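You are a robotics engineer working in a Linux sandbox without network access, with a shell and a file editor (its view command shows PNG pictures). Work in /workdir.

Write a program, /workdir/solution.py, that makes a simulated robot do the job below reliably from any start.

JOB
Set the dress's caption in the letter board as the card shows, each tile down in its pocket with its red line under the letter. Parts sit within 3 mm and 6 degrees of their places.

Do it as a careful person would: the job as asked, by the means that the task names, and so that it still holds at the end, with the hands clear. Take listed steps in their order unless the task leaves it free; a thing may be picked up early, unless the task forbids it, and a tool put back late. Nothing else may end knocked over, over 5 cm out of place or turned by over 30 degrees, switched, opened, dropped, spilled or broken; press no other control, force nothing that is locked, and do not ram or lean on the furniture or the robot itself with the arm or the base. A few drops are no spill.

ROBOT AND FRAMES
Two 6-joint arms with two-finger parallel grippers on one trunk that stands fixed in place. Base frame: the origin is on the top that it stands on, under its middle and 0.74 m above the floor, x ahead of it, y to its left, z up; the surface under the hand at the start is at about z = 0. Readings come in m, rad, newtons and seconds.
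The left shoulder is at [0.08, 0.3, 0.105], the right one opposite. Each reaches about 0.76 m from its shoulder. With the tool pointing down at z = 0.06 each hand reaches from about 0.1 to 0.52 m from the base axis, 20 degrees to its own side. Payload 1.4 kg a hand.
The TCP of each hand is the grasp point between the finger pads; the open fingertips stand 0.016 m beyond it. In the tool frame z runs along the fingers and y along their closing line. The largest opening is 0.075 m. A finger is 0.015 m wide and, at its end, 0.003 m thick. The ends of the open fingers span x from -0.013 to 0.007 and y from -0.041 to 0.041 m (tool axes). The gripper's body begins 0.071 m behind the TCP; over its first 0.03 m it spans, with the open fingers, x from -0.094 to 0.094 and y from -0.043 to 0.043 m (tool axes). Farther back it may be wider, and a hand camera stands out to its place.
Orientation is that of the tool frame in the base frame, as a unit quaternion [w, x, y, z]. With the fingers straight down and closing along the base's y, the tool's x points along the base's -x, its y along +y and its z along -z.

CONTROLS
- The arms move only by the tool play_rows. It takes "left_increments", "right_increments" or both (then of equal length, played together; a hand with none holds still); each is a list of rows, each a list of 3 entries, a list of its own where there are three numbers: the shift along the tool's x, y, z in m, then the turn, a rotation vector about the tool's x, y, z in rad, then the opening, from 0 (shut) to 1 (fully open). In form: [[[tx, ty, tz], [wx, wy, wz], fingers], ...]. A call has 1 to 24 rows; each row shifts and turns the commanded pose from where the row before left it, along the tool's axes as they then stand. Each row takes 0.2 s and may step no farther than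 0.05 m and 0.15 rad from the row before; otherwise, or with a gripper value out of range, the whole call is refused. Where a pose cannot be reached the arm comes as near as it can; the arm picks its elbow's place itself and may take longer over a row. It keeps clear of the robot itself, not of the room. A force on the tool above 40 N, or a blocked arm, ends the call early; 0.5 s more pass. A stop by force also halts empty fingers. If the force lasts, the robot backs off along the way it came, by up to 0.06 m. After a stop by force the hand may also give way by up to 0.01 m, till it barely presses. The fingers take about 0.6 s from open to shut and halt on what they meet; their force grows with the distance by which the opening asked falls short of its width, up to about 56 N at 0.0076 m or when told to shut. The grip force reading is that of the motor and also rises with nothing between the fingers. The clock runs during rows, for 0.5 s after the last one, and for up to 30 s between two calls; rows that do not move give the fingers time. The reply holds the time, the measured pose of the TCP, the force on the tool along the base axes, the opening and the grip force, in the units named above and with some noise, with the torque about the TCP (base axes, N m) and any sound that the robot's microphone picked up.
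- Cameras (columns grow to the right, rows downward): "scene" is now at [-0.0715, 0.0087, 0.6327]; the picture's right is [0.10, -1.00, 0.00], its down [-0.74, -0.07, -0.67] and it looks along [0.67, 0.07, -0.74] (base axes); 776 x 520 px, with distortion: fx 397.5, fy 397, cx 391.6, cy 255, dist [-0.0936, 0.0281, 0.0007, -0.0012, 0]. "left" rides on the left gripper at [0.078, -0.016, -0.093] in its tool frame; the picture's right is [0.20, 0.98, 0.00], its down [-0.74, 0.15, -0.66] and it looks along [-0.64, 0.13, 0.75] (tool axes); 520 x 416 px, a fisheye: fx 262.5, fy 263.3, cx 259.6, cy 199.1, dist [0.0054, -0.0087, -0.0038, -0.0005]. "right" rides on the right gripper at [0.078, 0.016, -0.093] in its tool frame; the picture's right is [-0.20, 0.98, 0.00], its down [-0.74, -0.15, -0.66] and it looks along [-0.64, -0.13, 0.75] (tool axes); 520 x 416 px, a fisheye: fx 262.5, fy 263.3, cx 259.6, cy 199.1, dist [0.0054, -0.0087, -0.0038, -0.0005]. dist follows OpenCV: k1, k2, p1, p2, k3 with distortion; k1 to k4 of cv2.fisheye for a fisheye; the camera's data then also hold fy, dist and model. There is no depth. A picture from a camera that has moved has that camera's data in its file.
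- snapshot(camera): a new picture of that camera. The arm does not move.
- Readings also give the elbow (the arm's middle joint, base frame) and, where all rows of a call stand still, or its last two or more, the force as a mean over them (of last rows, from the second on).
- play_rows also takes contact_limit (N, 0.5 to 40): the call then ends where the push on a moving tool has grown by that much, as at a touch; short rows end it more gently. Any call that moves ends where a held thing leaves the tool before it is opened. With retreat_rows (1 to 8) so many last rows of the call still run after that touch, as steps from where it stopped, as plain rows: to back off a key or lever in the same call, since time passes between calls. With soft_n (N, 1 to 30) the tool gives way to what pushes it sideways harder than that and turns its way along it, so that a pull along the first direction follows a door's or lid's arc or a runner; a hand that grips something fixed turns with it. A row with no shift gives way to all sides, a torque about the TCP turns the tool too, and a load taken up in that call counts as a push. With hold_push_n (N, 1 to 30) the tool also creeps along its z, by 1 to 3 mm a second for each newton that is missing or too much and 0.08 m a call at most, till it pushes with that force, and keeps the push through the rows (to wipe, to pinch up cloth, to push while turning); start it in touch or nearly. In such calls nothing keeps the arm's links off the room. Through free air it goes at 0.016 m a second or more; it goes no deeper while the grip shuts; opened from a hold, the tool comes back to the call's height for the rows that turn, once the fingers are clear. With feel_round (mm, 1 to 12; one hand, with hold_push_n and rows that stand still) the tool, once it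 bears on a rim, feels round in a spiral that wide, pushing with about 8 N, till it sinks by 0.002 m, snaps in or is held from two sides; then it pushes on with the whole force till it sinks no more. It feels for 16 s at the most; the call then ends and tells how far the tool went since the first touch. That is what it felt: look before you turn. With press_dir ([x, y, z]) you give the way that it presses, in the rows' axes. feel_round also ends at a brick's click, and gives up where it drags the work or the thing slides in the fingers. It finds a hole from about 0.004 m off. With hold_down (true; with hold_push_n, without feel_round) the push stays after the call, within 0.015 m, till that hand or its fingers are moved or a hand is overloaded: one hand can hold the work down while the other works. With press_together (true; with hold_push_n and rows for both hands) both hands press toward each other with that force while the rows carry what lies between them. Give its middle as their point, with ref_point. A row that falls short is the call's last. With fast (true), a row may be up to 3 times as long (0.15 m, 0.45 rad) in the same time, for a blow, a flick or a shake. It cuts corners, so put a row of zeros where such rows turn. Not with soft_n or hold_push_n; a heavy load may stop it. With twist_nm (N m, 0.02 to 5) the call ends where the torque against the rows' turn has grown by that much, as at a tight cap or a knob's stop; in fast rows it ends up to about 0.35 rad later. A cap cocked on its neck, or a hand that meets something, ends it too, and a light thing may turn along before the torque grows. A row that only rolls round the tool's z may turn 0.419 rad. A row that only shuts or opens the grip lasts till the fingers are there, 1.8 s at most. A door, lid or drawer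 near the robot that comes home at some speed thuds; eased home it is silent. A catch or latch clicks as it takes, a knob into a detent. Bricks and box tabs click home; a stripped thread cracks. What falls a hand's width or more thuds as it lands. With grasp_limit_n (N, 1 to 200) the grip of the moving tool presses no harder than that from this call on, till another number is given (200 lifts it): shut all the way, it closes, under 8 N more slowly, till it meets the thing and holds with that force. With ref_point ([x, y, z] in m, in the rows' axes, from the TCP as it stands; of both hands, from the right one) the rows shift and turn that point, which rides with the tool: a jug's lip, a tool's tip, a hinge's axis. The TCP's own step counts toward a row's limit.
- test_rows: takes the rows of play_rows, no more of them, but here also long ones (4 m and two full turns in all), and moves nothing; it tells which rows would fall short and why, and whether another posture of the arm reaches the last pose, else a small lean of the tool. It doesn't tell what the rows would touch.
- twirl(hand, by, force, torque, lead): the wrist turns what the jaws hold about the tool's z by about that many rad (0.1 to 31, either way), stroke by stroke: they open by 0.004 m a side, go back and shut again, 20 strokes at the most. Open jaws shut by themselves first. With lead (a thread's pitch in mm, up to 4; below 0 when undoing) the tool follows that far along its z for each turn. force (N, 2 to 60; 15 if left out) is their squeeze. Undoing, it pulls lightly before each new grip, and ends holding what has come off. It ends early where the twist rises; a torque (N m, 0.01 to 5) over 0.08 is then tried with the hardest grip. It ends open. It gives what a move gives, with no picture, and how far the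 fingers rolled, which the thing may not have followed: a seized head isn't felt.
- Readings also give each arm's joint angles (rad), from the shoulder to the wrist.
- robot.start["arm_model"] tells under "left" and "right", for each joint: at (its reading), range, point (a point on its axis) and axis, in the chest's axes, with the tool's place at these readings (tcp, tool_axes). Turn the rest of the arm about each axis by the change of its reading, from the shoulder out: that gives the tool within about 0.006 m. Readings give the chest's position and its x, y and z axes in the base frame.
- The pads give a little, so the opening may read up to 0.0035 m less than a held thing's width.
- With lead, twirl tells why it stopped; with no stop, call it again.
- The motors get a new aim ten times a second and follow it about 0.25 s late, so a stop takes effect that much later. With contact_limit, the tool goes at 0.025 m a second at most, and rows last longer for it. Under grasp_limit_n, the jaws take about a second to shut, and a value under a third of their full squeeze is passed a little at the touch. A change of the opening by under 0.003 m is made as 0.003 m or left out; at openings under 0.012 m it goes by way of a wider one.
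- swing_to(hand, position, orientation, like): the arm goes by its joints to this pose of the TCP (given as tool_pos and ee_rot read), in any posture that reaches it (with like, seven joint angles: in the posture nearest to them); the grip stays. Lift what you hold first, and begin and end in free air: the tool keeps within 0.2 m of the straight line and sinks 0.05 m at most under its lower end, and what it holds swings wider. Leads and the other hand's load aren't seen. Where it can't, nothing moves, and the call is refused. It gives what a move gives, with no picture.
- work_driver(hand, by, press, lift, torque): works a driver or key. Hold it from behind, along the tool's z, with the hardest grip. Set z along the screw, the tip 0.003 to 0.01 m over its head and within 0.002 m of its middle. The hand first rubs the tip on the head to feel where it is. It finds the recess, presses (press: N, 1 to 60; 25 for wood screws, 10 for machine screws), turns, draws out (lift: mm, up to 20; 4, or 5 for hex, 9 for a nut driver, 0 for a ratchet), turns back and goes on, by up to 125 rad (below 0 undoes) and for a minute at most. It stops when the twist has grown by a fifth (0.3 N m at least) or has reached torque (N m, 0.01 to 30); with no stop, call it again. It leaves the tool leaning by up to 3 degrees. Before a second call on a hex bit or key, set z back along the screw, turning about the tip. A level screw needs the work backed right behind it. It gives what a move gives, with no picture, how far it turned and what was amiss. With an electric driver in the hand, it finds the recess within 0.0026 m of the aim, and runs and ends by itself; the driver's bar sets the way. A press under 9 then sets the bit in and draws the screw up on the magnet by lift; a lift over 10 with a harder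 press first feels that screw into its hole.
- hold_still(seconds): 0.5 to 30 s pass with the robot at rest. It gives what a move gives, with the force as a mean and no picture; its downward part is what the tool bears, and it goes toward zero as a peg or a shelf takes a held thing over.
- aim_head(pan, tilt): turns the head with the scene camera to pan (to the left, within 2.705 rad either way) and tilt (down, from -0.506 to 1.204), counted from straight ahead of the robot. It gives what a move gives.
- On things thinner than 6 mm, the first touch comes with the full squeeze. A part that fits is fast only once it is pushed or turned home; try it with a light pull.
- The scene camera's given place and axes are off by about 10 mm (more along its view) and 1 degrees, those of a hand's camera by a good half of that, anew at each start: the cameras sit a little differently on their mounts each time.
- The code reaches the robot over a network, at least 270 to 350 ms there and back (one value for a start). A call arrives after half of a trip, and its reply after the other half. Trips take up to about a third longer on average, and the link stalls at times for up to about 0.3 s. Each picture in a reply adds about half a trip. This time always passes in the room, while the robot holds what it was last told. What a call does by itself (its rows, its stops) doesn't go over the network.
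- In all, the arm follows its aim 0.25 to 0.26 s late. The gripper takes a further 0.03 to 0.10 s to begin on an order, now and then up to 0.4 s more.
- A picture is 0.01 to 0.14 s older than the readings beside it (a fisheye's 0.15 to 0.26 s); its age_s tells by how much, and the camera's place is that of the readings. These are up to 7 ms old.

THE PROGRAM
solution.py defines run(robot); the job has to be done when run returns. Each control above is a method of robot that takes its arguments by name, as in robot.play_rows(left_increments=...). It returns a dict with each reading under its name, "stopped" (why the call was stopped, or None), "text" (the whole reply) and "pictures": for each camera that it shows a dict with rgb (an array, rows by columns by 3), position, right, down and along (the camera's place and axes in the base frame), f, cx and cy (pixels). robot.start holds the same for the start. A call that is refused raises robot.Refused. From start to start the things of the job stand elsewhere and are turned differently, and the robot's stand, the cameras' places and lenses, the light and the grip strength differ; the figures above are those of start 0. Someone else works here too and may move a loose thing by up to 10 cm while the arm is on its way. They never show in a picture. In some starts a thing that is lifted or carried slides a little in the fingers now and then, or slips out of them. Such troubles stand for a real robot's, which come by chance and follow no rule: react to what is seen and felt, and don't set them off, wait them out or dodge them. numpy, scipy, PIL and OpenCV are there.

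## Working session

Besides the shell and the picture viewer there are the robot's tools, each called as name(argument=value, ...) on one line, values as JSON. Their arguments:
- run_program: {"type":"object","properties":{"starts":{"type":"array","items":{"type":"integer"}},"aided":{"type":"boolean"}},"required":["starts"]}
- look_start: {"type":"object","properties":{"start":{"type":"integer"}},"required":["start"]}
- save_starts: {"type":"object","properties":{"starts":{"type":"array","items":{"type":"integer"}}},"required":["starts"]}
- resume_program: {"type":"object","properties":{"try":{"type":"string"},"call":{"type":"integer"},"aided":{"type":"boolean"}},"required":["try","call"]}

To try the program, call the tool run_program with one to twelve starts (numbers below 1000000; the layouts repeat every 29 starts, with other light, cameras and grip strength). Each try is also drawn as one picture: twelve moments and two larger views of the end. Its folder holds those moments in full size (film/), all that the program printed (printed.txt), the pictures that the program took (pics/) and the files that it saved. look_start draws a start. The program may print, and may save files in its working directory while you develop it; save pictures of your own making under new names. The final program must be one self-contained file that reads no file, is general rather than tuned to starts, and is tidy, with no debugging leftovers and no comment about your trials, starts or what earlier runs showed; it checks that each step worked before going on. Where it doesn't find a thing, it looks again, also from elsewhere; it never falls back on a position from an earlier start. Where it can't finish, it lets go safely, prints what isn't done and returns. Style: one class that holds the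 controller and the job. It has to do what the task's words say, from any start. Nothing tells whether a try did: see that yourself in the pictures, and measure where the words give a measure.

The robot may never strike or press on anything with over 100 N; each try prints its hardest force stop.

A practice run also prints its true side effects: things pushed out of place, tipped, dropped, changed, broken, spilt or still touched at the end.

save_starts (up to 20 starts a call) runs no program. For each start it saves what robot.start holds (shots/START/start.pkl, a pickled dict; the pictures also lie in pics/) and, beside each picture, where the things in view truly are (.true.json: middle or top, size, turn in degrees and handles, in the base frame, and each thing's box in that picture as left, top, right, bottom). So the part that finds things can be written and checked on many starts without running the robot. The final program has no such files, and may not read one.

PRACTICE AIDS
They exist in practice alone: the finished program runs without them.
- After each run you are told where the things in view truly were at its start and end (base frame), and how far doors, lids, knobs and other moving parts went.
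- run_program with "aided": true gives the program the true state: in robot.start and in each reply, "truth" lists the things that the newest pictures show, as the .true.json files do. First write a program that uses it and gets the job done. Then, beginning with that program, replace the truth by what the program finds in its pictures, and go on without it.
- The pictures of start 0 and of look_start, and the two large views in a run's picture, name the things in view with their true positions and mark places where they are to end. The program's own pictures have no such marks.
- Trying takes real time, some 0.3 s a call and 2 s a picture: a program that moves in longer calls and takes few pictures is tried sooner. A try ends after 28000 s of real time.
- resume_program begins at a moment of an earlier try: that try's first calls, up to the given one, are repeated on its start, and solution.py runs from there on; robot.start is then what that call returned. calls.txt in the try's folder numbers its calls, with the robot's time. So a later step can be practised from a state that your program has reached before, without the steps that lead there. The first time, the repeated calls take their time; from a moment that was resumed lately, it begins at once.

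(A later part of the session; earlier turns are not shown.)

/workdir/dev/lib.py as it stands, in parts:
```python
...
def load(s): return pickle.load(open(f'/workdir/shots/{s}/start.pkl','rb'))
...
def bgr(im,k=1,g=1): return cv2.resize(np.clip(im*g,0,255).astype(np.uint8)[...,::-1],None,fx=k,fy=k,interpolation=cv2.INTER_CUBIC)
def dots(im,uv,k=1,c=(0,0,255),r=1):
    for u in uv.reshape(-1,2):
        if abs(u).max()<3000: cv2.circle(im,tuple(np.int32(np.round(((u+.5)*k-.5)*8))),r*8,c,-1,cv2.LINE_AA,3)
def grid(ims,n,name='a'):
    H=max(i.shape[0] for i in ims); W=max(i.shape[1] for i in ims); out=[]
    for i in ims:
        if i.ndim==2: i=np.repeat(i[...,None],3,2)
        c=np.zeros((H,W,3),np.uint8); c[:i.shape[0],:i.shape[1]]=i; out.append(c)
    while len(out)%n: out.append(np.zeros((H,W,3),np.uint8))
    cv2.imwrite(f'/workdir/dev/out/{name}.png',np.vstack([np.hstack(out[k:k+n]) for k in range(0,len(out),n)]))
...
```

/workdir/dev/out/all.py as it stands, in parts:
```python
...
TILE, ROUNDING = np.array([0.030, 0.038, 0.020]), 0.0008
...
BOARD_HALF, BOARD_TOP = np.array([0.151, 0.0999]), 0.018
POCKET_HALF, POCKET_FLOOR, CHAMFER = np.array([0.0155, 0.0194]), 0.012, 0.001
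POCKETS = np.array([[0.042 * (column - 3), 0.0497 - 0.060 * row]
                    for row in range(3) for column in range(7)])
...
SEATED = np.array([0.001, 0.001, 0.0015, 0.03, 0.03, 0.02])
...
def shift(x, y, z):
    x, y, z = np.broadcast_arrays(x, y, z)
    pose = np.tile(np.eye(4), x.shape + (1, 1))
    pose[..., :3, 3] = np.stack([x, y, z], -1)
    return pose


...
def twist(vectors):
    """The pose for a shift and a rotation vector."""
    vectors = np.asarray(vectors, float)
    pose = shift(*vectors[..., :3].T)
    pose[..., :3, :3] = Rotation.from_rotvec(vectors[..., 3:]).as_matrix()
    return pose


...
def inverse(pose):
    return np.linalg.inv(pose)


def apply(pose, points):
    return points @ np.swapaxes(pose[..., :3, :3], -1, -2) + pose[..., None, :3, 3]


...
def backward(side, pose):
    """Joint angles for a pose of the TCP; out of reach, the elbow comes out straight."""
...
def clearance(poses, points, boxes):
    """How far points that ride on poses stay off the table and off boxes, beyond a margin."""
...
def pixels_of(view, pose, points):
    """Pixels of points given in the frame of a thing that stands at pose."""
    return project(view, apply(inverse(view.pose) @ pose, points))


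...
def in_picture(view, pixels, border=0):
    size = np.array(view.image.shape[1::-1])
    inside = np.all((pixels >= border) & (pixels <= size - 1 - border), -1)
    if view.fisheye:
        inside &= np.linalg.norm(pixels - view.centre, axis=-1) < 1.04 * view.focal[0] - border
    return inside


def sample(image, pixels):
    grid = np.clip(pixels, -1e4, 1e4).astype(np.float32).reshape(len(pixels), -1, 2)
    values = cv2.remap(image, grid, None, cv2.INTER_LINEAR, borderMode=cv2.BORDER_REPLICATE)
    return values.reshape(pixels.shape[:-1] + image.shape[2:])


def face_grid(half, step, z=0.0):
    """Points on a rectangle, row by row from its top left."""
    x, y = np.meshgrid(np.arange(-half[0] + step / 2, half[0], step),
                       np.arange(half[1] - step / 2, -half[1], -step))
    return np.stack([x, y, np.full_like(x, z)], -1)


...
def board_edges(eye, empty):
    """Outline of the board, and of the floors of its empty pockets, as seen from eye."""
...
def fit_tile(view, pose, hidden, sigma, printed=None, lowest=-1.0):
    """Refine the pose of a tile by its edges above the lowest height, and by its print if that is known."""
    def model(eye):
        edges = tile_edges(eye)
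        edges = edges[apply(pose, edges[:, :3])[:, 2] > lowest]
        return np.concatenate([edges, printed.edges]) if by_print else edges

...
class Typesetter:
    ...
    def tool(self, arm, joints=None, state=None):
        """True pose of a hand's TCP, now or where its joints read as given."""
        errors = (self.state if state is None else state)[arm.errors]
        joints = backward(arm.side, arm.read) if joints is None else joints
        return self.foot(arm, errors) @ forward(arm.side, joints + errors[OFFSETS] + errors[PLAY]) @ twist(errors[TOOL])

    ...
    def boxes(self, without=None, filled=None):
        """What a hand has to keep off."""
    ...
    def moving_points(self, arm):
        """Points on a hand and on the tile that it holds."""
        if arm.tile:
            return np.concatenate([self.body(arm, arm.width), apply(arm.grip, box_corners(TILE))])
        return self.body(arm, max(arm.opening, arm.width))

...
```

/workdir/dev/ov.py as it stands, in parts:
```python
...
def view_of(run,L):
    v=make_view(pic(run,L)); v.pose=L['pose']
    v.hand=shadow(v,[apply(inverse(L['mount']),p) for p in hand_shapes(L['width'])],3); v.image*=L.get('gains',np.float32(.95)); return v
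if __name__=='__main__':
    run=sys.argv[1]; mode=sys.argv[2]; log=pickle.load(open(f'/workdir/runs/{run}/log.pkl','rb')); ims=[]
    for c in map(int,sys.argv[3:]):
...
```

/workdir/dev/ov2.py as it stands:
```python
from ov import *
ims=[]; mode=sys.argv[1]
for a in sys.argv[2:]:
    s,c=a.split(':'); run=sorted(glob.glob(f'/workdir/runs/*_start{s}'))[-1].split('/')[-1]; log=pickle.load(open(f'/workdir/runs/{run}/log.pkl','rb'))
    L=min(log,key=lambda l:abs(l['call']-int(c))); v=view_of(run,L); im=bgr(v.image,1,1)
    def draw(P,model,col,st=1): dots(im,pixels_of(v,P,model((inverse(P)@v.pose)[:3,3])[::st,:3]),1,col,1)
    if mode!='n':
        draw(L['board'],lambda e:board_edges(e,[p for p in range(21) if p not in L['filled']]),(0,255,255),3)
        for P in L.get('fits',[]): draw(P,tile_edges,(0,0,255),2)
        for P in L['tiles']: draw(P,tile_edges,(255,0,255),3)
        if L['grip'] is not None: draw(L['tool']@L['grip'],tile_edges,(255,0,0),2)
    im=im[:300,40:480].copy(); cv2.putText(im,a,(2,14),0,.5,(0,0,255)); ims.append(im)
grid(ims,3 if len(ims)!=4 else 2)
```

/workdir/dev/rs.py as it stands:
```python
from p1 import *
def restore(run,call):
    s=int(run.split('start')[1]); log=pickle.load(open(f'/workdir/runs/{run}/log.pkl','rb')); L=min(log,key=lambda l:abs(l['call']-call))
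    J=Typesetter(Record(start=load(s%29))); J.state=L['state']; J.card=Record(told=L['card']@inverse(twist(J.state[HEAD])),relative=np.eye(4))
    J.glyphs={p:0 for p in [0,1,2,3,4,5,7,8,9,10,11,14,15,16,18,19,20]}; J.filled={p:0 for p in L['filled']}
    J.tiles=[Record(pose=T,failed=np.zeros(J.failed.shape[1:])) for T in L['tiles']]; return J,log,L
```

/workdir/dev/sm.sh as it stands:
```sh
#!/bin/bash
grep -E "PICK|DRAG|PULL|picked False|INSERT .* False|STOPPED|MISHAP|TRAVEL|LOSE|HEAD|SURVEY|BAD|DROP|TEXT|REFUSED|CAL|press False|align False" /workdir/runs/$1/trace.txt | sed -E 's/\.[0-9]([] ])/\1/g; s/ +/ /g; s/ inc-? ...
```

```bash
cd /workdir/dev; cat > ov3.py <<'E'
from ov import *
ims=[]; mode=sys.argv[1]; k=3
for a in sys.argv[2:]:
    s,c=a.split(':'); run=sorted(glob.glob(f'/workdir/runs/*_start{s}'))[-1].split('/')[-1]; log=pickle.load(open(f'/workdir/runs/{run}/log.pkl','rb'))
    L=min(log,key=lambda l:abs(l['call']-int(c))); v=view_of(run,L); im=bgr(v.image,k,.9)
    def draw(P,model,col,st=1): dots(im,pixels_of(v,P,model((inverse(P)@v.pose)[:3,3])[::st,:3]),k,col,1)
    if mode!='n':
        draw(L['board'],lambda e:board_edges(e,[p for p in range(21) if p not in L['filled']]),(0,255,255),1)
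        for P in L.get('fits',[]): draw(P,tile_edges,(0,0,255),1)
    P=L['fits'][-1] if L.get('fits') else L['tool']; x,y=np.int32(pixels_of(v,P,np.array([[0,0,.01]]))[0]*k); x=np.clip(x,210,im.shape[1]-210); y=np.clip(y,150,im.shape[0]-150)
    im=im[y-150:y+150,x-210:x+210].copy(); cv2.putText(im,a,(2,14),0,.5,(0,0,255)); ims.append(im)
grid(ims,3 if len(ims)!=4 else 2)
E
python3 ov3.py f 53:169 53:172 53:175 53:177 53:179 53:185 53:189 53:191 53:194
```

```text
(no output)
```

View /workdir/dev/out/a.png

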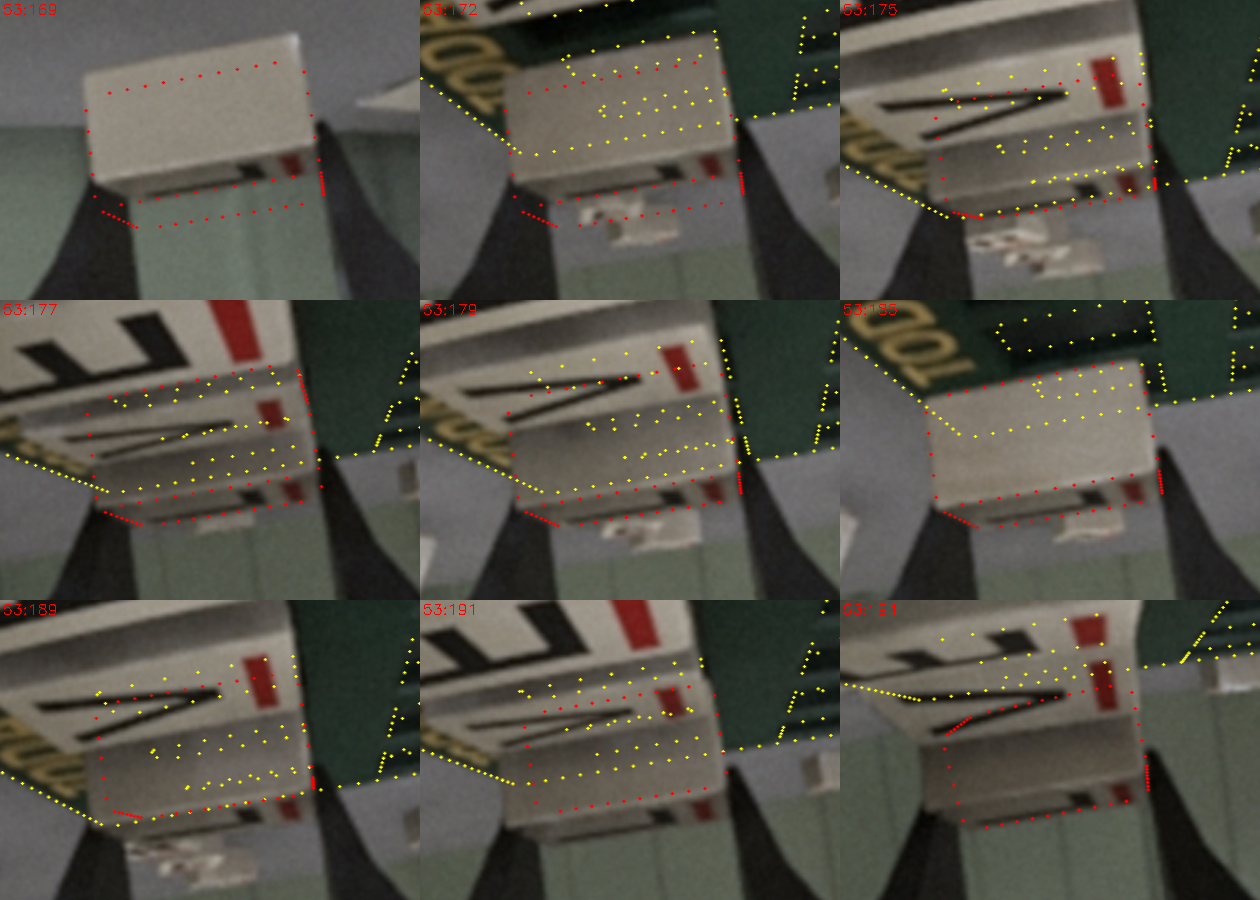

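```bash
cd /workdir/dev; ./sm.sh 023_start54 100 | grep -v "^ *[0-9]* CAL" | cut -c1-100 | sed -n '2,75p'
```

```text
 91 SURVEY 41 17 of 17 T:0.98(159,227,-0) U:0.98(366,269,-1) D:0.99(385,192,-1) S:0.99(432,265,-0) E
 91 PICK 6 [714 287 -0] left q1 tilt49 -> [175 95] cost 2.4
 109 PICK 6 [175 98 -2] right q0 tilt25 -> 20 cost 0.4
 135 CHECK 20 BAD
 135 INSERT 20 False
 135 PICK 6 [513 -42 15] right q0 tilt25 -> [ 355 -145] cost 1.3
 138 picked False 0.0585 
 143 HEAD board [394 12 5] 17
 143 PICK E [ 494 -187 14] right q0 tilt20 -> [ 355 -145] cost 1.4
 146 picked False 0.0585 
 146 PICK 6 [523 -45 14] left q0 tilt35 -> [ 355 -145] cost 1.4
 168 PICK 6 [ 353 -142 0] right q0 tilt25 -> 20 cost 1.1
 192 PICK 2 [ 405 -242 -0] right q0 tilt15 -> 19 cost 0.2
 218 HEAD board [393 13 5] 17
 218 PICK T [159 227 -0] left q0 tilt10 -> 5 cost 0.1
 223 TEXT left hand out of reach, approached as far as the arm can: row 2 (row 2: the arm would meet
 224 MISHAP
 226 picked False 0.0579 
 226 PICK T [158 228 0] left q0 tilt20 -> 5 cost 1.1
 230 TEXT left hand out of reach, approached as far as the arm can: row 3 (row 3: the arm would meet
 231 TEXT left hand out of reach, approached as far as the arm can: row 2 (row 2: the arm would meet
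 233 TEXT left hand out of reach, approached as far as the arm can: row 1 (row 1: the arm would meet
 234 MISHAP
 236 picked False 0.0579 
 236 PICK T [157 226 -1] left q2 tilt0 -> [235 155] cost 1.2
 241 TEXT left hand out of reach, approached as far as the arm can: row 2 (row 2: the arm would meet
 242 MISHAP
 244 picked False 0.0579 
 244 PICK T [157 226 -1] left q1 tilt-25 -> [235 155] cost 1.3
 261 PICK T [235 155 -0] left q3 tilt10 -> 5 cost 0.3
 284 PICK U [365 269 -1] left q3 tilt20 -> 18 cost 0.4
 306 PICK S [431 267 -2] left q0 tilt10 -> 11 cost 0.1
 321 HEAD board [393 12 5] 17
 333 PICK E [451 185 -0] left q0 tilt5 -> 4 cost 0.0
 355 PICK S [ 199 -324 -0] right q0 tilt10 -> 10 cost 0.1
 379 PICK V [508 343 -0] left q0 tilt5 -> 3 cost 0.0
 402 PICK 5 [ 549 -299 1] right q0 tilt15 -> 16 cost 0.1
 432 PICK E [ 497 -208 -0] right q0 tilt10 -> 9 cost 0.1
 455 PICK L [ 430 -183 -1] right q0 tilt10 -> 2 cost 0.1
 458 picked False 0.0582 
 458 PICK L [ 413 -169 -1] right q0 tilt10 -> 2 cost 0.3
 481 PICK 5 [ 334 -464 0] right q3 tilt-15 -> 15 cost 1.0
 509 PICK R [437 362 -0] left q0 tilt-5 -> 8 cost 0.0
 535 PICK E [ 579 -215 -2] right q0 tilt30 -> 1 cost 0.6
 566 PICK £ [ 376 -358 -1] right q1 tilt-20 -> 14 cost 1.2
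 590 PICK D [386 191 -0] left q2 tilt-10 -> 7 cost 0.1
 620 PICK V [586 171 -1] left q2 tilt25 -> [535 185] cost 1.2
 637 PICK V [534 186 -2] left q0 tilt-5 -> 0 cost 0.0
 665 CHECK 11 BAD
 674 CHECK 19 BAD
 674 PICK S [435 2 17] left q0 tilt10 -> [355 155] cost 1.1
 681 picked False 0.0582 
 681 PICK 2 [483 -55 17] right q1 tilt15 -> [ 445 -145] cost 1.1
 687 LOSE S [422 3 31]
 729 SURVEY 28 1 of 2 2:0.98(444,-144,-1)
 729 PICK 2 [ 443 -144 -1] right q0 tilt20 -> 19 cost 0.2
 838 SURVEY 82 0 of 1 
 922 LOSE S [436 1 17]
 931 SURVEY 93 0 of 1 
 936 SURVEY 5 0 of 1 
```

```bash
cd /workdir/dev; T=/workdir/runs/023_start54/trace.txt; awk '($1>=126&&$1<=136)||($1>=318&&$1<=333)||($1>=655&&$1<=690)' $T | grep -v nudge | cut -c1-90; python3 ov3.py f 54:132 54:135 54:330 54:333 54:665 54:674 54:678 54:681 54:687
```

```text
 126   look r board True  0.77 132 [ 2.4 -0.4  1.6  0.1 -0.2 -0.2]
 126     tile clear 0.77 84 [-0.8 -0.3  0.3 -0.1  0.6  0.0]
 130   look r board True  0.79 130 [ 0.0 -0.4 -0.3  0.0 -0.1  0.0]
 130     tile clear 0.79 86 [-0.1 -0.2  0.1 -0.1  0.0  0.0]
 130     offset [-0.2  0.2  9.5  0.0  0.2  0.1]
 130  align True
 132   look r board True  0.79 121 [ 0.0 -0.6 -0.6  0.0 -0.2  0.1]
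 132     tile clear 0.79 75 [-0.1 -0.2  0.0 -0.0  0.2 -0.0]
 132     offset [0.1 0.0 0.6 0.2 0.1 0.0]
 132  press True
 135   look r board True  0.40 53 [-4.0 -2.2 -9.6 -1.1  0.5 -0.2]
 135     tile clear 0.75 39 [-3.7 -0.2 -4.0  1.5  1.3  1.3]
 135     offset [-3.7 -0.2 -3.1  1.5  1.3  1.3]
 135     tile clear 0.71 67 [-2.7 -0.9 -4.8 -0.0  0.8  0.2]
 135     offset [-2.7 -0.9 -4.6 -0.0  0.8  0.2]
 135   CHECK 20 BAD
 135 INSERT 20 False
 135     offset [-12.6   2.1   4.9   0.6   3.0   1.2]
 135 PICK 6 [513.4 -42.5  15.9] right q0 tilt25 inc0 w38 -> [ 355.0 -145.0] cost 1.3
 321 HEAD board [393.2  12.4   5.7] 17
 325   look l board True  0.95 182 [-1.7  1.1  0.8 -0.4  0.1 -0.2]
 325     tile clear 0.77 86 [ 0.3 -0.0 -1.2 -0.0 -1.8 -0.0]
 328   look l board True  0.91 187 [ 0.5  0.5  0.3 -0.1  0.0  0.2]
 328     tile clear 0.76 85 [ 0.7  0.1 -0.4 -0.0 -1.5 -0.0]
 328     offset [ 0.4 -0.2 10.4 -0.1 -1.6 -0.1]
 328  align True
 330   look l board True  0.94 191 [ 0.0 -0.3 -0.1  0.0  0.0  0.1]
 330     tile clear 0.72 72 [ 0.1  0.2 -0.0  0.0 -0.2 -0.1]
 330     offset [ 0.4 -0.3  1.7 -0.1 -0.7 -0.1]
 330  press True
 333   look l board True  0.95 213 [-0.5  0.5 -0.6 -0.0  0.2 -0.1]
 333     tile clear 1.00 60 [-0.2  0.3 -0.6  0.3 -0.7 -0.1]
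 333     offset [-0.2  0.3 -0.3  0.3 -0.7 -0.1]
 333   CHECK 11 ok
 333 INSERT 11 True
 333 PICK E [451.0 185.9  -0.6] left q0 tilt5 inc0 w38 -> 4 cost 0.0
 657   look l board True  0.98 45 [-0.1 -0.1  0.2 -0.1 -0.0 -0.0]
 657     tile clear 0.85 89 [ 0.1  0.3 -0.2  0.0 -0.0 -0.1]
 657     offset [ 0.8 -0.1 10.2  0.3 -0.2 -0.2]
 657  align True
 659   look l board False  None 
 659     tile clear 0.82 75 [-0.7 -0.2  1.0  0.0 -0.3 -0.1]
 659     offset [-0.7 -0.8  0.5 -0.2 -0.5 -0.1]
 659  press True
 662   look l board True  0.95 59 [0.3 0.4 0.3 0.1 0.3 0.1]
 662     tile clear 0.98 59 [-0.5 -0.2 -0.2  0.2 -0.7 -0.2]
 662     offset [-0.5 -0.2  0.1  0.2 -0.7 -0.2]
 662   CHECK 0 ok
 662 INSERT 0 True
 665   look l board True  0.98 137 [ 0.1 -0.0 -1.0  0.2  0.5  0.1]
 665     tile clear 1.00 60 [ 0.1 -0.6 -0.1  0.2 -0.4 -0.1]
 665     offset [ 0.1 -0.6  0.0  0.2 -0.4 -0.1]
 665   CHECK 5 ok
 665     tile NOTFOUND 0.18 11 [ 0.3  0.2  0.2  0.2 -0.1  0.1]
 665     tile NOTFOUND 0.24 24 [ 0.1 -2.3  1.9 -0.2  0.1  0.2]
 665   CHECK 11 BAD
 665     tile clear 1.00 60 [-0.2 -0.2 -0.4  0.3 -0.3 -0.1]
 665     offset [-0.2 -0.2 -0.2  0.3 -0.3 -0.1]
 665   CHECK 4 ok
 665     tile clear 0.97 58 [-0.4  0.3 -0.5 -0.0  0.0 -0.1]
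 665     offset [-0.4  0.3 -0.4 -0.0  0.0 -0.1]
 665   CHECK 10 ok
 665     tile clear 1.00 60 [ 0.3  0.1  0.1  0.1 -0.1  0.4]
 665     offset [ 0.3  0.1  0.2  0.1 -0.1  0.4]
 665   CHECK 3 ok
 665     tile clear 1.00 54 [-0.1 -0.6 -0.4  0.2  0.1 -0.1]
 665     offset [-0.1 -0.6 -0.3  0.2  0.1 -0.1]
 665   CHECK 2 ok
 665     tile clear 1.00 50 [ 0.4 -0.3 -1.0  0.2  0.0  0.1]
 665     offset [ 0.4 -0.3 -0.9  0.2  0.0  0.1]
 665   CHECK 1 ok
 668   look l board True  0.97 65 [-0.3 -0.4 -0.1  0.0  0.3 -0.2]
 668     tile clear 0.97 58 [-0.5 -0.2 -0.6 -0.1 -0.4 -0.2]
 668     offset [-0.5 -0.2 -0.4 -0.1 -0.4 -0.2]
 668   CHECK 9 ok
 668     tile clear 1.00 60 [ 0.0 -0.0 -0.2 -0.3 -0.3  0.1]
 668     offset [ 0.0 -0.0  0.0 -0.3 -0.3  0.1]
 668   CHECK 15 ok
 668     tile clear 0.97 58 [-0.0  0.2 -0.3 -0.2 -0.4  0.2]
 668     offset [-0.0  0.2 -0.1 -0.2 -0.4  0.2]
 668   CHECK 8 ok
 668     tile clear 0.97 58 [-0.2  0.2 -0.4 -0.6 -0.3  0.2]
 668     offset [-0.2  0.2 -0.1 -0.6 -0.3  0.2]
 668   CHECK 14 ok
 668     tile clear 0.95 57 [-0.9 -0.2 -0.3 -0.2 -0.2  0.1]
 668     offset [-0.9 -0.2 -0.2 -0.2 -0.2  0.1]
 668   CHECK 7 ok
 674   look r board True  0.90 132 [ 0.2  0.7 -0.8  0.4  0.1  0.1]
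 674     tile clear 0.97 58 [-0.2 -0.4 -1.3  0.9 -0.2  0.0]
 674     offset [-0.2 -0.4 -1.0  0.9 -0.2  0.0]
 674   CHECK 20 ok
 674     tile NOTFOUND 0.33 20 [-0.2  0.2  0.2 -0.1  0.3 -0.2]
 674     tile NOTFOUND 0.27 25 [-0.2  0.7  1.2  0.3  0.4 -0.0]
 674   CHECK 19 BAD
 674     tile clear 0.98 59 [-0.7 -0.1 -0.5  0.8 -0.6 -0.1]
 674     offset [-0.7 -0.1 -0.1  0.8 -0.6 -0.1]
 674   CHECK 18 ok
 674     tile clear 1.00 50 [ 0.4  0.1 -0.9  0.9  0.0 -0.1]
 674     offset [ 0.4  0.1 -0.6  0.9  0.0 -0.1]
 674   CHECK 16 ok
 674     tile clear 1.00 50 [-0.1  0.1 -0.8  1.1  0.1 -0.4]
 674     offset [-0.1  0.1 -0.4  1.1  0.1 -0.4]
 674   CHECK 9 ok
 674     tile clear 0.97 58 [ 0.5 -0.1 -1.0  0.9  0.3 -0.2]
 674     offset [ 0.5 -0.1 -0.6  0.9  0.3 -0.2]
 674   CHECK 15 ok
 674     tile clear 0.98 59 [ 0.4  0.1 -0.6  1.0  0.4 -0.1]
 674     offset [ 0.4  0.1 -0.2  1.0  0.4 -0.1]
 674   CHECK 8 ok
 674     tile clear 0.97 58 [ 0.4  0.2 -0.6  0.7 -0.0 -0.2]
 674     offset [ 0.4  0.2 -0.4  0.7 -0.0 -0.2]
 674   CHECK 14 ok
 674     tile clear 0.97 58 [-0.4 -0.3 -0.6  0.7  0.2 -0.3]
 674     offset [-0.4 -0.3 -0.3  0.7  0.2 -0.3]
 674   CHECK 7 ok
 674 INSPECTED 15
 674     offset [ -0.2  -5.5   6.7  -2.0  -2.8 -20.0]
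 674     offset [ -0.5  -7.8   6.0   1.3  -1.2 -42.0]
 674 PICK S [435.8   2.0  17.4] left q0 tilt10 inc0 w38 -> [355.0 155.0] cost 1.1
 681   look l board True  0.88 108 [ 0.6 -0.2 -0.2 -0.1 -0.0  0.1]
 681  picked False 0.0582 
 681     offset [ -0.7  -7.8   6.0   1.3  -1.2 -42.0]
 681     offset [-13.6  -3.2  23.5 -10.2  -2.3 -18.9]
 681 PICK 2 [483.5 -55.8  17.3] right q1 tilt15 inc0 w30 -> [ 445.0 -145.0] cost 1.1
 687   look r board True  0.84 113 [ 2.1 -0.7  0.4  0.4  0.1 -0.1]
 687 LOSE S [422.3   3.0  31.3]
 689   look r board True  0.78 83 [ 0.4  0.1 -0.1  0.2 -0.0  0.0]
 689     tile clear 0.93 96 [ 0.0 -0.4  0.6  0.0 -1.2 -0.2]
```

View /workdir/dev/out/a.png

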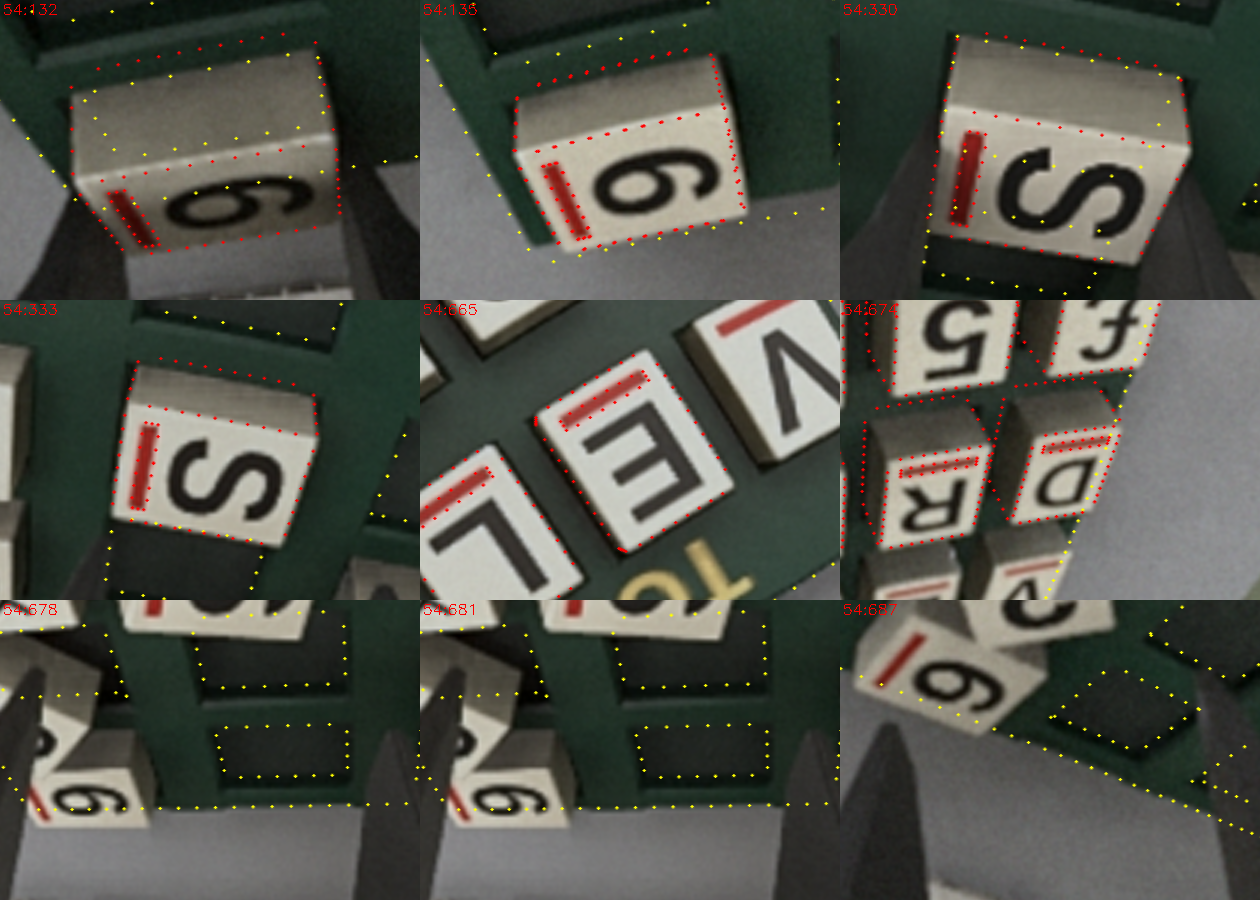

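```bash
cd /workdir/dev; cat > r7.py <<'E'
from ov import *
run=sys.argv[1]; log=pickle.load(open(f'/workdir/runs/{run}/log.pkl','rb'))
for p in map(int,sys.argv[2:]):
    out=[]
    for L in log:
        if p not in L['filled']: continue
        S=L['board']@shift(*POCKETS[p],POCKET_FLOOR); v=view_of(run,L); way=(v.pose-S)[:3,3]
        px=pixels_of(v,S,face_grid(TILE[:2]/2,.005,.02).reshape(-1,3))
        if np.linalg.norm(way)>.3 or way[2]<.3*np.linalg.norm(way) or not(in_picture(v,px,5)&(sample(v.hand,px)==0)).all(): continue
        f=fit_tile(v,S,v.hand,2*SEATED,None,BOARD_TOP+.001); out.append(f"{L['call']}{L['arm'][0]}:{f.share:.1f}")
    print(p,' '.join(out))
E
python3 r7.py 023_start54 11 19
```

```text
11 333l:1.0 346l:1.0 350l:0.8 352l:0.8 355l:0.9 374r:0.9 379r:1.0 455r:1.0 458r:1.0 461r:1.0 463r:1.0 468r:1.0 496r:1.0 509r:1.0 665l:0.3
19 214r:0.3 298l:0.9 306l:1.0 325l:0.9 346l:1.0 350l:1.0 352l:1.0 355l:1.0 394l:0.9 397l:1.0 399l:0.9 402l:1.0 432r:1.0 496r:0.9 509r:1.0 540r:0.4 551r:0.7 582r:0.4 585r:0.3 587r:0.4 665l:0.3 674r:0.3 756r:0.9 762r:1.0 777r:0.9 856l:1.0 883l:0.8 922r:0.9 928r:1.0
```

```bash
cd /workdir/dev; python3 ov2.py n 54:509 54:540 54:551 54:582 54:665 54:674;  T=/workdir/runs/023_start54/trace.txt; awk '($1>=503&&$1<=566)' $T | grep -E "nudge|PICK|INS" | cut -c1-90
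```

```text
 503    nudge 2 [ 0.2  0.3 -0.5] lead [ 0.7 -0.5  0.9]
 509 INSERT 15 True
 509 PICK R [437.4 362.3  -0.5] left q0 tilt-5 inc0 w38 -> 8 cost 0.0
 515    nudge 1 [-0.9 -0.3 -0.3] lead [0.9 0.3 0.4]
 517    nudge 1 [-0.3 -0.1  0.9] lead [ 0.3  0.1 -0.9]
 527    nudge 1 [0.5 0.1 0.8] lead [-0.7 -0.2 -0.6]
 529    nudge 1 [ 0.3  0.4 -0.5] lead [-0.4 -0.6  0.8]
 535 INSERT 8 True
 535 PICK E [ 579.5 -215.4   -2.6] right q0 tilt30 inc0 w38 -> 1 cost 0.6
 541    nudge 1 [ 0.6  0.2 -0.4] lead [-0.5 -0.2  0.4]
 543    nudge 1 [0.8 0.7 1.2] lead [-0.9 -0.7 -1.1]
 545    nudge 1 [-0.1  0.4 -2.7] lead [ 0.1 -0.4  2.6]
 547    nudge 1 [0.9 0.2 0.2] lead [-1.0 -0.2 -0.2]
 556    nudge 1 [-0.3 -0.1 -0.0] lead [0.4 0.2 0.1]
 558    nudge 1 [-0.9 -0.2 -1.3] lead [1.0 0.3 1.5]
 566 INSERT 1 True
 566 PICK £ [ 376.8 -358.0   -1.2] right q1 tilt-20 inc0 w30 -> 14 cost 1.2
```

View /workdir/dev/out/a.png

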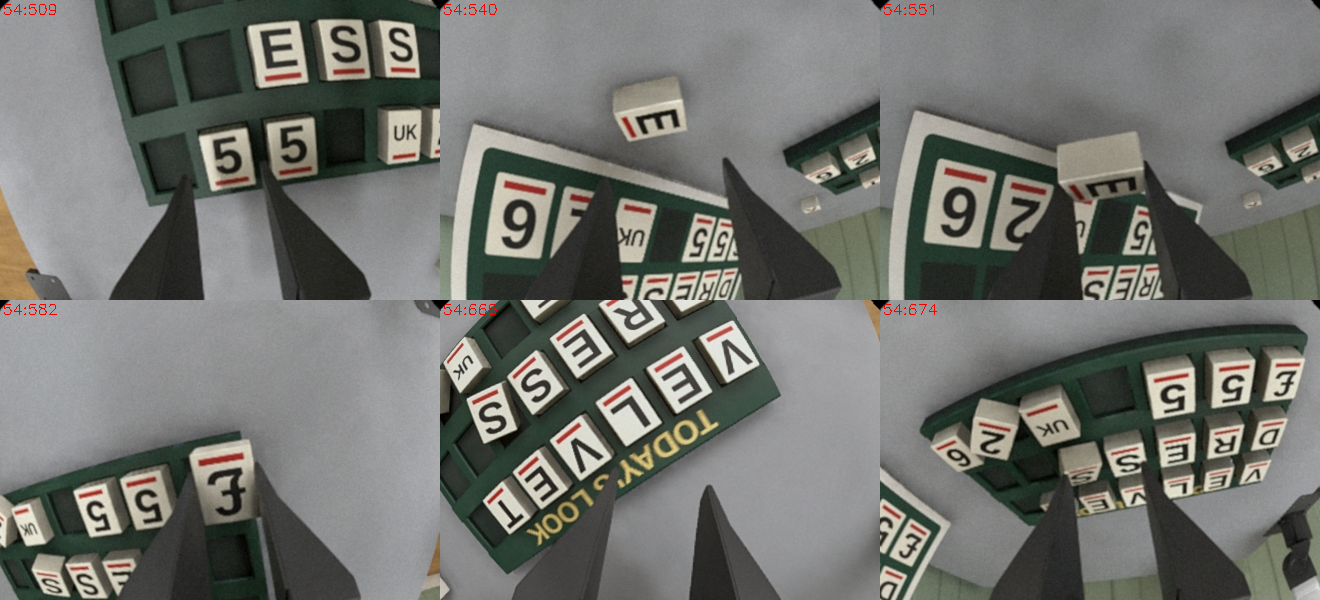

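```bash
cd /workdir/dev; cat > r8.py <<'E'
from rs import *
run=sys.argv[1]; a,b=map(int,sys.argv[2:4]); MV=pickle.load(open(f'/workdir/runs/{run}/moves.pkl','rb'))
J,log,L=restore(run,a)
for M in MV:
    if not a<=M['call']<=b: continue
    L=[l for l in log if l['call']<M['call'] and l['arm']==M['arm']][-1]; J.state=L['state']; J.filled={p:0 for p in L['filled']}; J.tiles=[Record(pose=T) for T in L['tiles']]
    arm=J.arms[M['arm']=='right']; P=[M['cmd']]
    for r in M['rows'][::-1]: P.append(P[-1]@inverse(twist(np.r_[r[0],r[1]])))
    P=np.array(P[::-1]); T=J.tool(arm,backward(arm.side,P)); arm.tile=L['grip'] is not None; arm.grip=L['grip']; arm.width=arm.opening=M['w']
    pts=J.moving_points(arm); low=apply(T,pts)[...,2].min(1); gap=clearance(T,pts,J.boxes())
    print(M['call'],M['arm'],len(P)-1,'tile' if arm.tile else '', 'end',(T[-1][:3,3]*1e3).round(),'miss',((M['cmd'][:3,3]-M['pos'])*1e3).round(),'F',M['force'])
    if len(P)>8 and np.ptp(T[:,:3,3],axis=0).max()>.03: print('   low',(low*1e3).round().astype(int)); print('   gap',(gap*1e3).round().astype(int)); print('   q',np.degrees(backward(arm.side,P[[0,len(P)//2,-1]])).round().astype(int).tolist())
E
python3 r8.py 023_start54 549 583; sed -n '549,583p' /workdir/runs/023_start54/calls.txt | tr '\n' ';'
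```

```text
549 right 4  end [ 582. -218.   27.] miss [-1.  0. -0.] F [0.3, 0.8, -0.5]
550 right 5  end [ 581. -218.   73.] miss [2. 0. 0.] F [8.6, -0.7, 1.6]
552 right 20 tile end [300.  55.  73.] miss [ 0. -0.  2.] F [2.2, 2.7, 0.0]
   low [46 49 50 51 51 52 52 52 53 53 53 53 53 52 52 52 51 51 50 49 46]
   gap [45 48 49 50 42 34 20 20 20 20 20 20 20 19 19 19 18 18 17 16 13]
   q [[5, 58, 31, 74, 22, -42], [32, 42, 58, 65, -1, 4], [59, 25, 88, 52, -25, 51]]
555 right 2 tile end [301.  56.  61.] miss [ 0. -1. -2.] F [-1.4, -3.5, 1.1]
556 right 7 tile end [301.  56.  49.] miss [0. 0. 0.] F [0.6, -0.5, -0.2]
558 right 7 tile end [301.  56.  49.] miss [1. 0. 1.] F [-0.5, -0.6, -0.5]
560 right 17 tile end [301.  56.  37.] miss [-0.  0. -6.] F [0.1, -1.0, 1.8]
562 right 18 tile end [301.  56.  37.] miss [-0.  0. -2.] F [-0.6, -0.4, 0.0]
564 right 2 tile end [301.  56.  36.] miss [ 0.  0. -1.] F [-0.7, -1.4, -0.2]
565 right 5 tile end [300.  55.  84.] miss [0. 1. 3.] F [-2.2, -3.6, -2.4]
567 right 24  end [ 375. -360.   72.] miss [ -27. -124.   -2.] F [3.4, 0.3, 0.9]
   low [139 133 127 123 119 114 110 107 103  99  96  92  88  85  81  78  75  72  69  66  64  61  59  57  55]
   gap [106 100  94  91 100  97 104 106 102  98  95  88  83  74  68  62  55  52  50  47  44  42  39  37  35]
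   q [[22, 40, 43, 78, -13, 67], [-1, 20, 87, 63, 4, 91], [-26, 6, 118, 54, 18, 114]]
568 right 12  end [ 375. -360.   72.] miss [-0.  0.  1.] F [1.8, 0.1, 0.3]
   low [53 53 53 53 53 53 53 53 53 54 54 54 55]
   gap [52 52 50 48 43 40 36 34 34 34 34 35 35]
   q [[3, 12, 106, 56, 4, 93], [-11, 9, 112, 55, 11, 104], [-26, 6, 118, 54, 18, 114]]
571 right 9  end [ 377. -359.   45.] miss [-1.  0. -0.] F [-0.3, -0.1, 0.9]
573 right 8  end [ 377. -359.   27.] miss [-0.  1. -0.] F [-0.7, -0.5, -0.6]
575 right 4  end [ 377. -359.   27.] miss [-1.  1. -0.] F [-0.5, -0.2, -0.4]
576 right 5  end [ 377. -359.   73.] miss [ 1. -1.  3.] F [0.1, 0.6, -1.5]
578 right 24 tile end [261. -79.  74.] miss [-61. 118.   8.] F [-2.9, -1.8, -1.5]
   low [-19 -16 -14 -10  -7  -3   0   4   8  11  13  15  18  20  23  25  27  30  32  34  37  39  41  44  46]
   gap [-20 -17 -15 -11 -11  -9  -8  -8  -9  -8  -6  -4  -1   1   4   6   8  11  13  16  18  20  22  23  24]
   q [[48, 78, 14, 119, 0, 49], [53, 57, 47, 104, -8, 9], [57, 31, 85, 86, -14, -34]]
579 right 24 tile end [261. -79.  74.] miss [-13.  49.   2.] F [0.2, 0.2, -0.1]
   low [28 29 30 31 31 32 33 34 34 35 36 37 37 38 39 40 40 41 42 43 43 44 45 45 46]
   gap [ 9  8  6  3  4  4  5  5  6  6  7  7  8  8  9 12 12 12 12 12 13 13 17 21 24]
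   q [[30, 45, 60, 93, -2, 32], [43, 39, 71, 90, -8, -1], [57, 31, 85, 86, -14, -34]]
580 right 12 tile end [261. -79.  74.] miss [1. 1. 1.] F [-2.1, -3.3, 0.3]
   low [41 42 42 42 43 43 43 44 44 45 45 46 46]
   gap [23 26 28 26 21 15 15 15 16 18 21 23 24]
   q [[41, 26, 90, 82, -8, -5], [49, 28, 87, 84, -11, -20], [57, 31, 85, 86, -14, -34]]
583 right 3 tile end [274. -65.  63.] miss [ 1. -0. -1.] F [-5.1, -6.5, -0.6]
549 1057.6 s play_rows;550 1059.5 s play_rows;551 1059.8 s snapshot;552 1064.9 s play_rows;553 1066.0 s swing_to;554 1066.4 s snapshot;555 1068.0 s play_rows;556 1070.3 s play_rows;557 1070.6 s snapshot;558 1073.2 s play_rows;559 1073.5 s snapshot;560 1078.2 s play_rows;561 1078.6 s snapshot;562 1083.8 s play_rows;563 1084.2 s snapshot;564 1086.0 s play_rows;565 1087.9 s play_rows;566 1088.2 s snapshot;567 1094.6 s play_rows;568 1097.9 s play_rows;569 1098.9 s swing_to;570 1099.3 s snapshot;571 1102.2 s play_rows;572 1102.5 s snapshot;573 1105.2 s play_rows;574 1105.6 s snapshot;575 1108.4 s play_rows;576 1110.3 s play_rows;577 1110.7 s snapshot;578 1116.6 s play_rows;579 1122.2 s play_rows;580 1125.5 s play_rows;581 1126.5 s swing_to;582 1126.9 s snapshot;583 1128.6 s play_rows;
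```

```bash
cd /workdir/dev; cat > ov4.py <<'E'
from ov import *
ims=[]
for a in sys.argv[1:]:
    s,c=a.split(':'); run=sorted(glob.glob(f'/workdir/runs/*_start{s}'))[-1].split('/')[-1]; log=pickle.load(open(f'/workdir/runs/{run}/log.pkl','rb'))
    L=min(log,key=lambda l:abs(l['call']-int(c))); v=view_of(run,L); im=bgr(v.image,1,1); cv2.putText(im,a,(2,14),0,.5,(0,0,255)); ims.append(im)
grid(ims,3 if len(ims)!=4 else 2)
E
python3 ov4.py 54:551 54:554 54:566 54:570 54:577 54:582
```

```text
(no output)
```

View /workdir/dev/out/a.png

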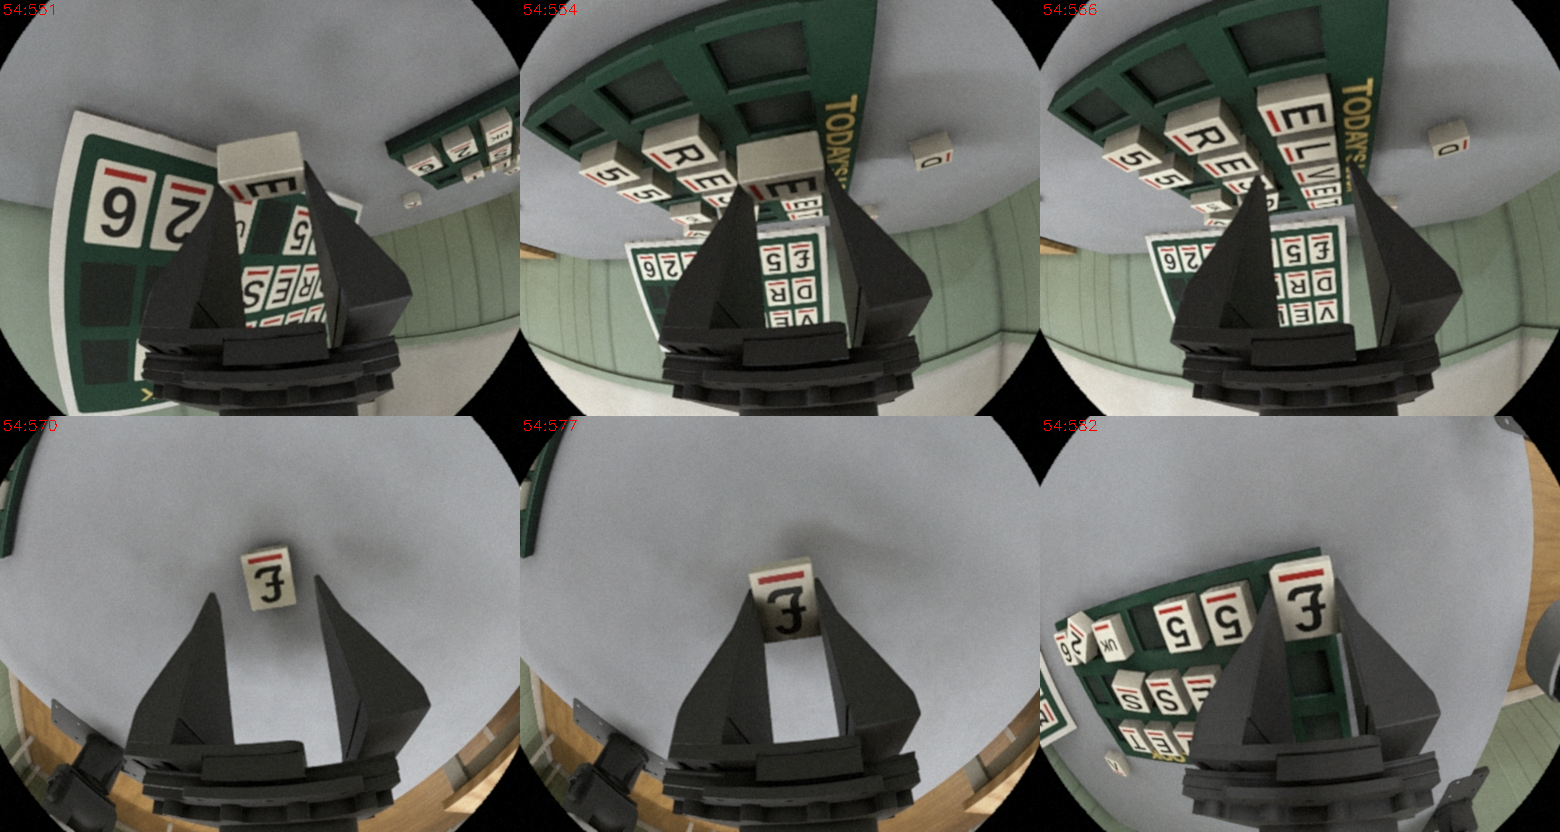

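```bash
cd /workdir/dev; cat > x2.py <<'E'
import pickle,sys,numpy as np
MV=pickle.load(open('/workdir/runs/023_start54/moves.pkl','rb')); rows=[M for M in MV if M['call']==552][0]['rows']
open('/workdir/solution.py','w').write(f'''
import numpy as np
from scipy.spatial.transform import Rotation as R
rows={rows!r}
def run(robot):
    r=robot.hold_still(seconds=0.5); print(r['right_tool_pos'])
    {sys.argv[1]}
    print(r['right_tool_pos'],r['t'],r['stopped'])
    robot.snapshot(camera='scene')
''')
E
python3 x2.py "r=robot.play_rows(right_increments=rows); print(r['text'][-600:])"; python3 - <<'E'
import pickle,numpy as np
np.set_printoptions(precision=3,suppress=True,linewidth=150)
MV=pickle.load(open('/workdir/runs/023_start54/moves.pkl','rb')); rows=[M for M in MV if M['call']==552][0]['rows']
print(np.array([[np.linalg.norm(r[0]),np.linalg.norm(r[1])] for r in rows]).T)
E
```

```text
[[0.023 0.021 0.021 0.021 0.021 0.021 0.021 0.02  0.02  0.02  0.019 0.019 0.019 0.018 0.018 0.018 0.017 0.017 0.016 0.016]
 [0.056 0.05  0.049 0.048 0.048 0.047 0.046 0.046 0.046 0.046 0.046 0.046 0.046 0.047 0.047 0.048 0.049 0.05  0.051 0.052]]
```

resume_program(try="023_start54", call=551)

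```text
start 54: the program ran to its end; ended at 1067 s after 3 calls; force stops 0; side effects: cb tile01 is still touched; picture: runs/024_start54/film.png
truly, at the start (base frame, m): letter board middle [0.393, 0.014, 0.01], turned 6.0 degrees; letter tile middle [0.507, 0.343, 0.01], turned -3.0 degrees; letter tile middle [0.582, -0.213, 0.01], turned 55.0 degrees; letter tile middle [0.429, -0.182, 0.01], turned 21.0 degrees; letter tile middle [0.587, 0.171, 0.01], turned 176.0 degrees; letter tile middle [0.498, -0.207, 0.01], turned -17.0 degrees; letter tile middle [0.157, 0.227, 0.01], turned -139.0 degrees; letter tile middle [0.384, 0.193, 0.01], turned -153.0 degrees; letter tile middle [0.44, 0.36, 0.01], turned 56.0 degrees; letter tile middle [0.45, 0.185, 0.01], turned 84.0 degrees; letter tile middle [0.431, 0.267, 0.01], turned -80.0 degrees; letter tile middle [0.202, -0.322, 0.01], turned 82.0 degrees; letter tile middle [0.377, -0.356, 0.01], turned 134.0 degrees; letter tile middle [0.335, -0.461, 0.01], turned 100.0 degrees; letter tile middle [0.547, -0.298, 0.01], turned -18.0 degrees; letter tile middle [0.364, 0.269, 0.01], turned 154.0 degrees
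truly, at the end (base frame, m): letter board middle [0.392, 0.014, 0.01], turned 6.0 degrees; letter tile middle [0.388, 0.064, 0.022], turned 6.0 degrees; letter tile middle [0.304, 0.055, 0.054], turned 6.0 degrees; letter tile middle [0.587, 0.171, 0.01], turned 176.0 degrees; letter tile middle [0.352, -0.001, 0.022], turned 5.0 degrees; letter tile middle [0.471, 0.071, 0.022], turned 6.0 degrees; letter tile middle [0.384, 0.193, 0.01], turned -153.0 degrees; letter tile middle [0.31, -0.004, 0.022], turned 6.0 degrees; letter tile middle [0.429, 0.068, 0.022], turned 6.0 degrees; letter tile middle [0.435, 0.009, 0.022], turned 6.0 degrees; letter tile middle [0.393, 0.004, 0.022], turned 6.0 degrees; letter tile middle [0.377, -0.356, 0.01], turned 134.0 degrees; letter tile middle [0.317, -0.065, 0.022], turned 6.0 degrees; letter tile middle [0.358, -0.06, 0.022], turned 6.0 degrees; letter tile middle [0.426, -0.027, 0.038], turned -9.0 degrees; letter tile middle [0.484, -0.048, 0.022], turned 6.0 degrees
[0.58, -0.2182, 0.0659]
s: [-0.585, -0.169, 0.0, 1.99, 1.293, 1.543, -0.009]
left_elbow: [0.04, 0.2862, 0.3649]
right_tool_pos: [0.3081, 0.039, 0.0649]
right_ee_rot: [0.248, -0.039, 0.968, -0.015]
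right_ft_force: [-0.2, 1.1, 0.0]
right_ft_torque: [0.04, 0.06, 0.06]
right_gripper_width: 0.0372
right_gripper_force: 24.3
right_joint angles: [1.03, 0.442, 0.0, 1.531, 0.901, 2.002, 0.892]
right_elbow: [0.128, -0.1858, 0.344]
right joints allow a turn about the tool's z of: [1.047, -3.142]
chest position: [-0.0001, 0.0002, 0.105]
chest axes: [[1.0, 0.0, 0.0], [0.0, 1.0, 0.0], [0.0, 0.0, 1.0]]
head pan, tilt: [0.002, 0.723]
[0.3081, 0.039, 0.0649] 1066.2 None
```

```bash
cd /workdir/dev; ls /workdir/runs | tail -3; python3 x2.py "half=[[[v/2 for v in a],[v/2 for v in b],c] for a,b,c in rows for _ in (0,1)]; robot.play_rows(right_increments=half[:20]); r=robot.play_rows(right_increments=half[20:])"; tail -5 /workdir/solution.py | cut -c1-200
```

```text
023_start57
023_start89
024_start54
def run(robot):
    r=robot.hold_still(seconds=0.5); print(r['right_tool_pos'])
    half=[[[v/2 for v in a],[v/2 for v in b],c] for a,b,c in rows for _ in (0,1)]; robot.play_rows(right_increments=half[:20]); r=robot.play_rows(right_increments=half[20:])
    print(r['right_tool_pos'],r['t'],r['stopped'])
    robot.snapshot(camera='scene')
```

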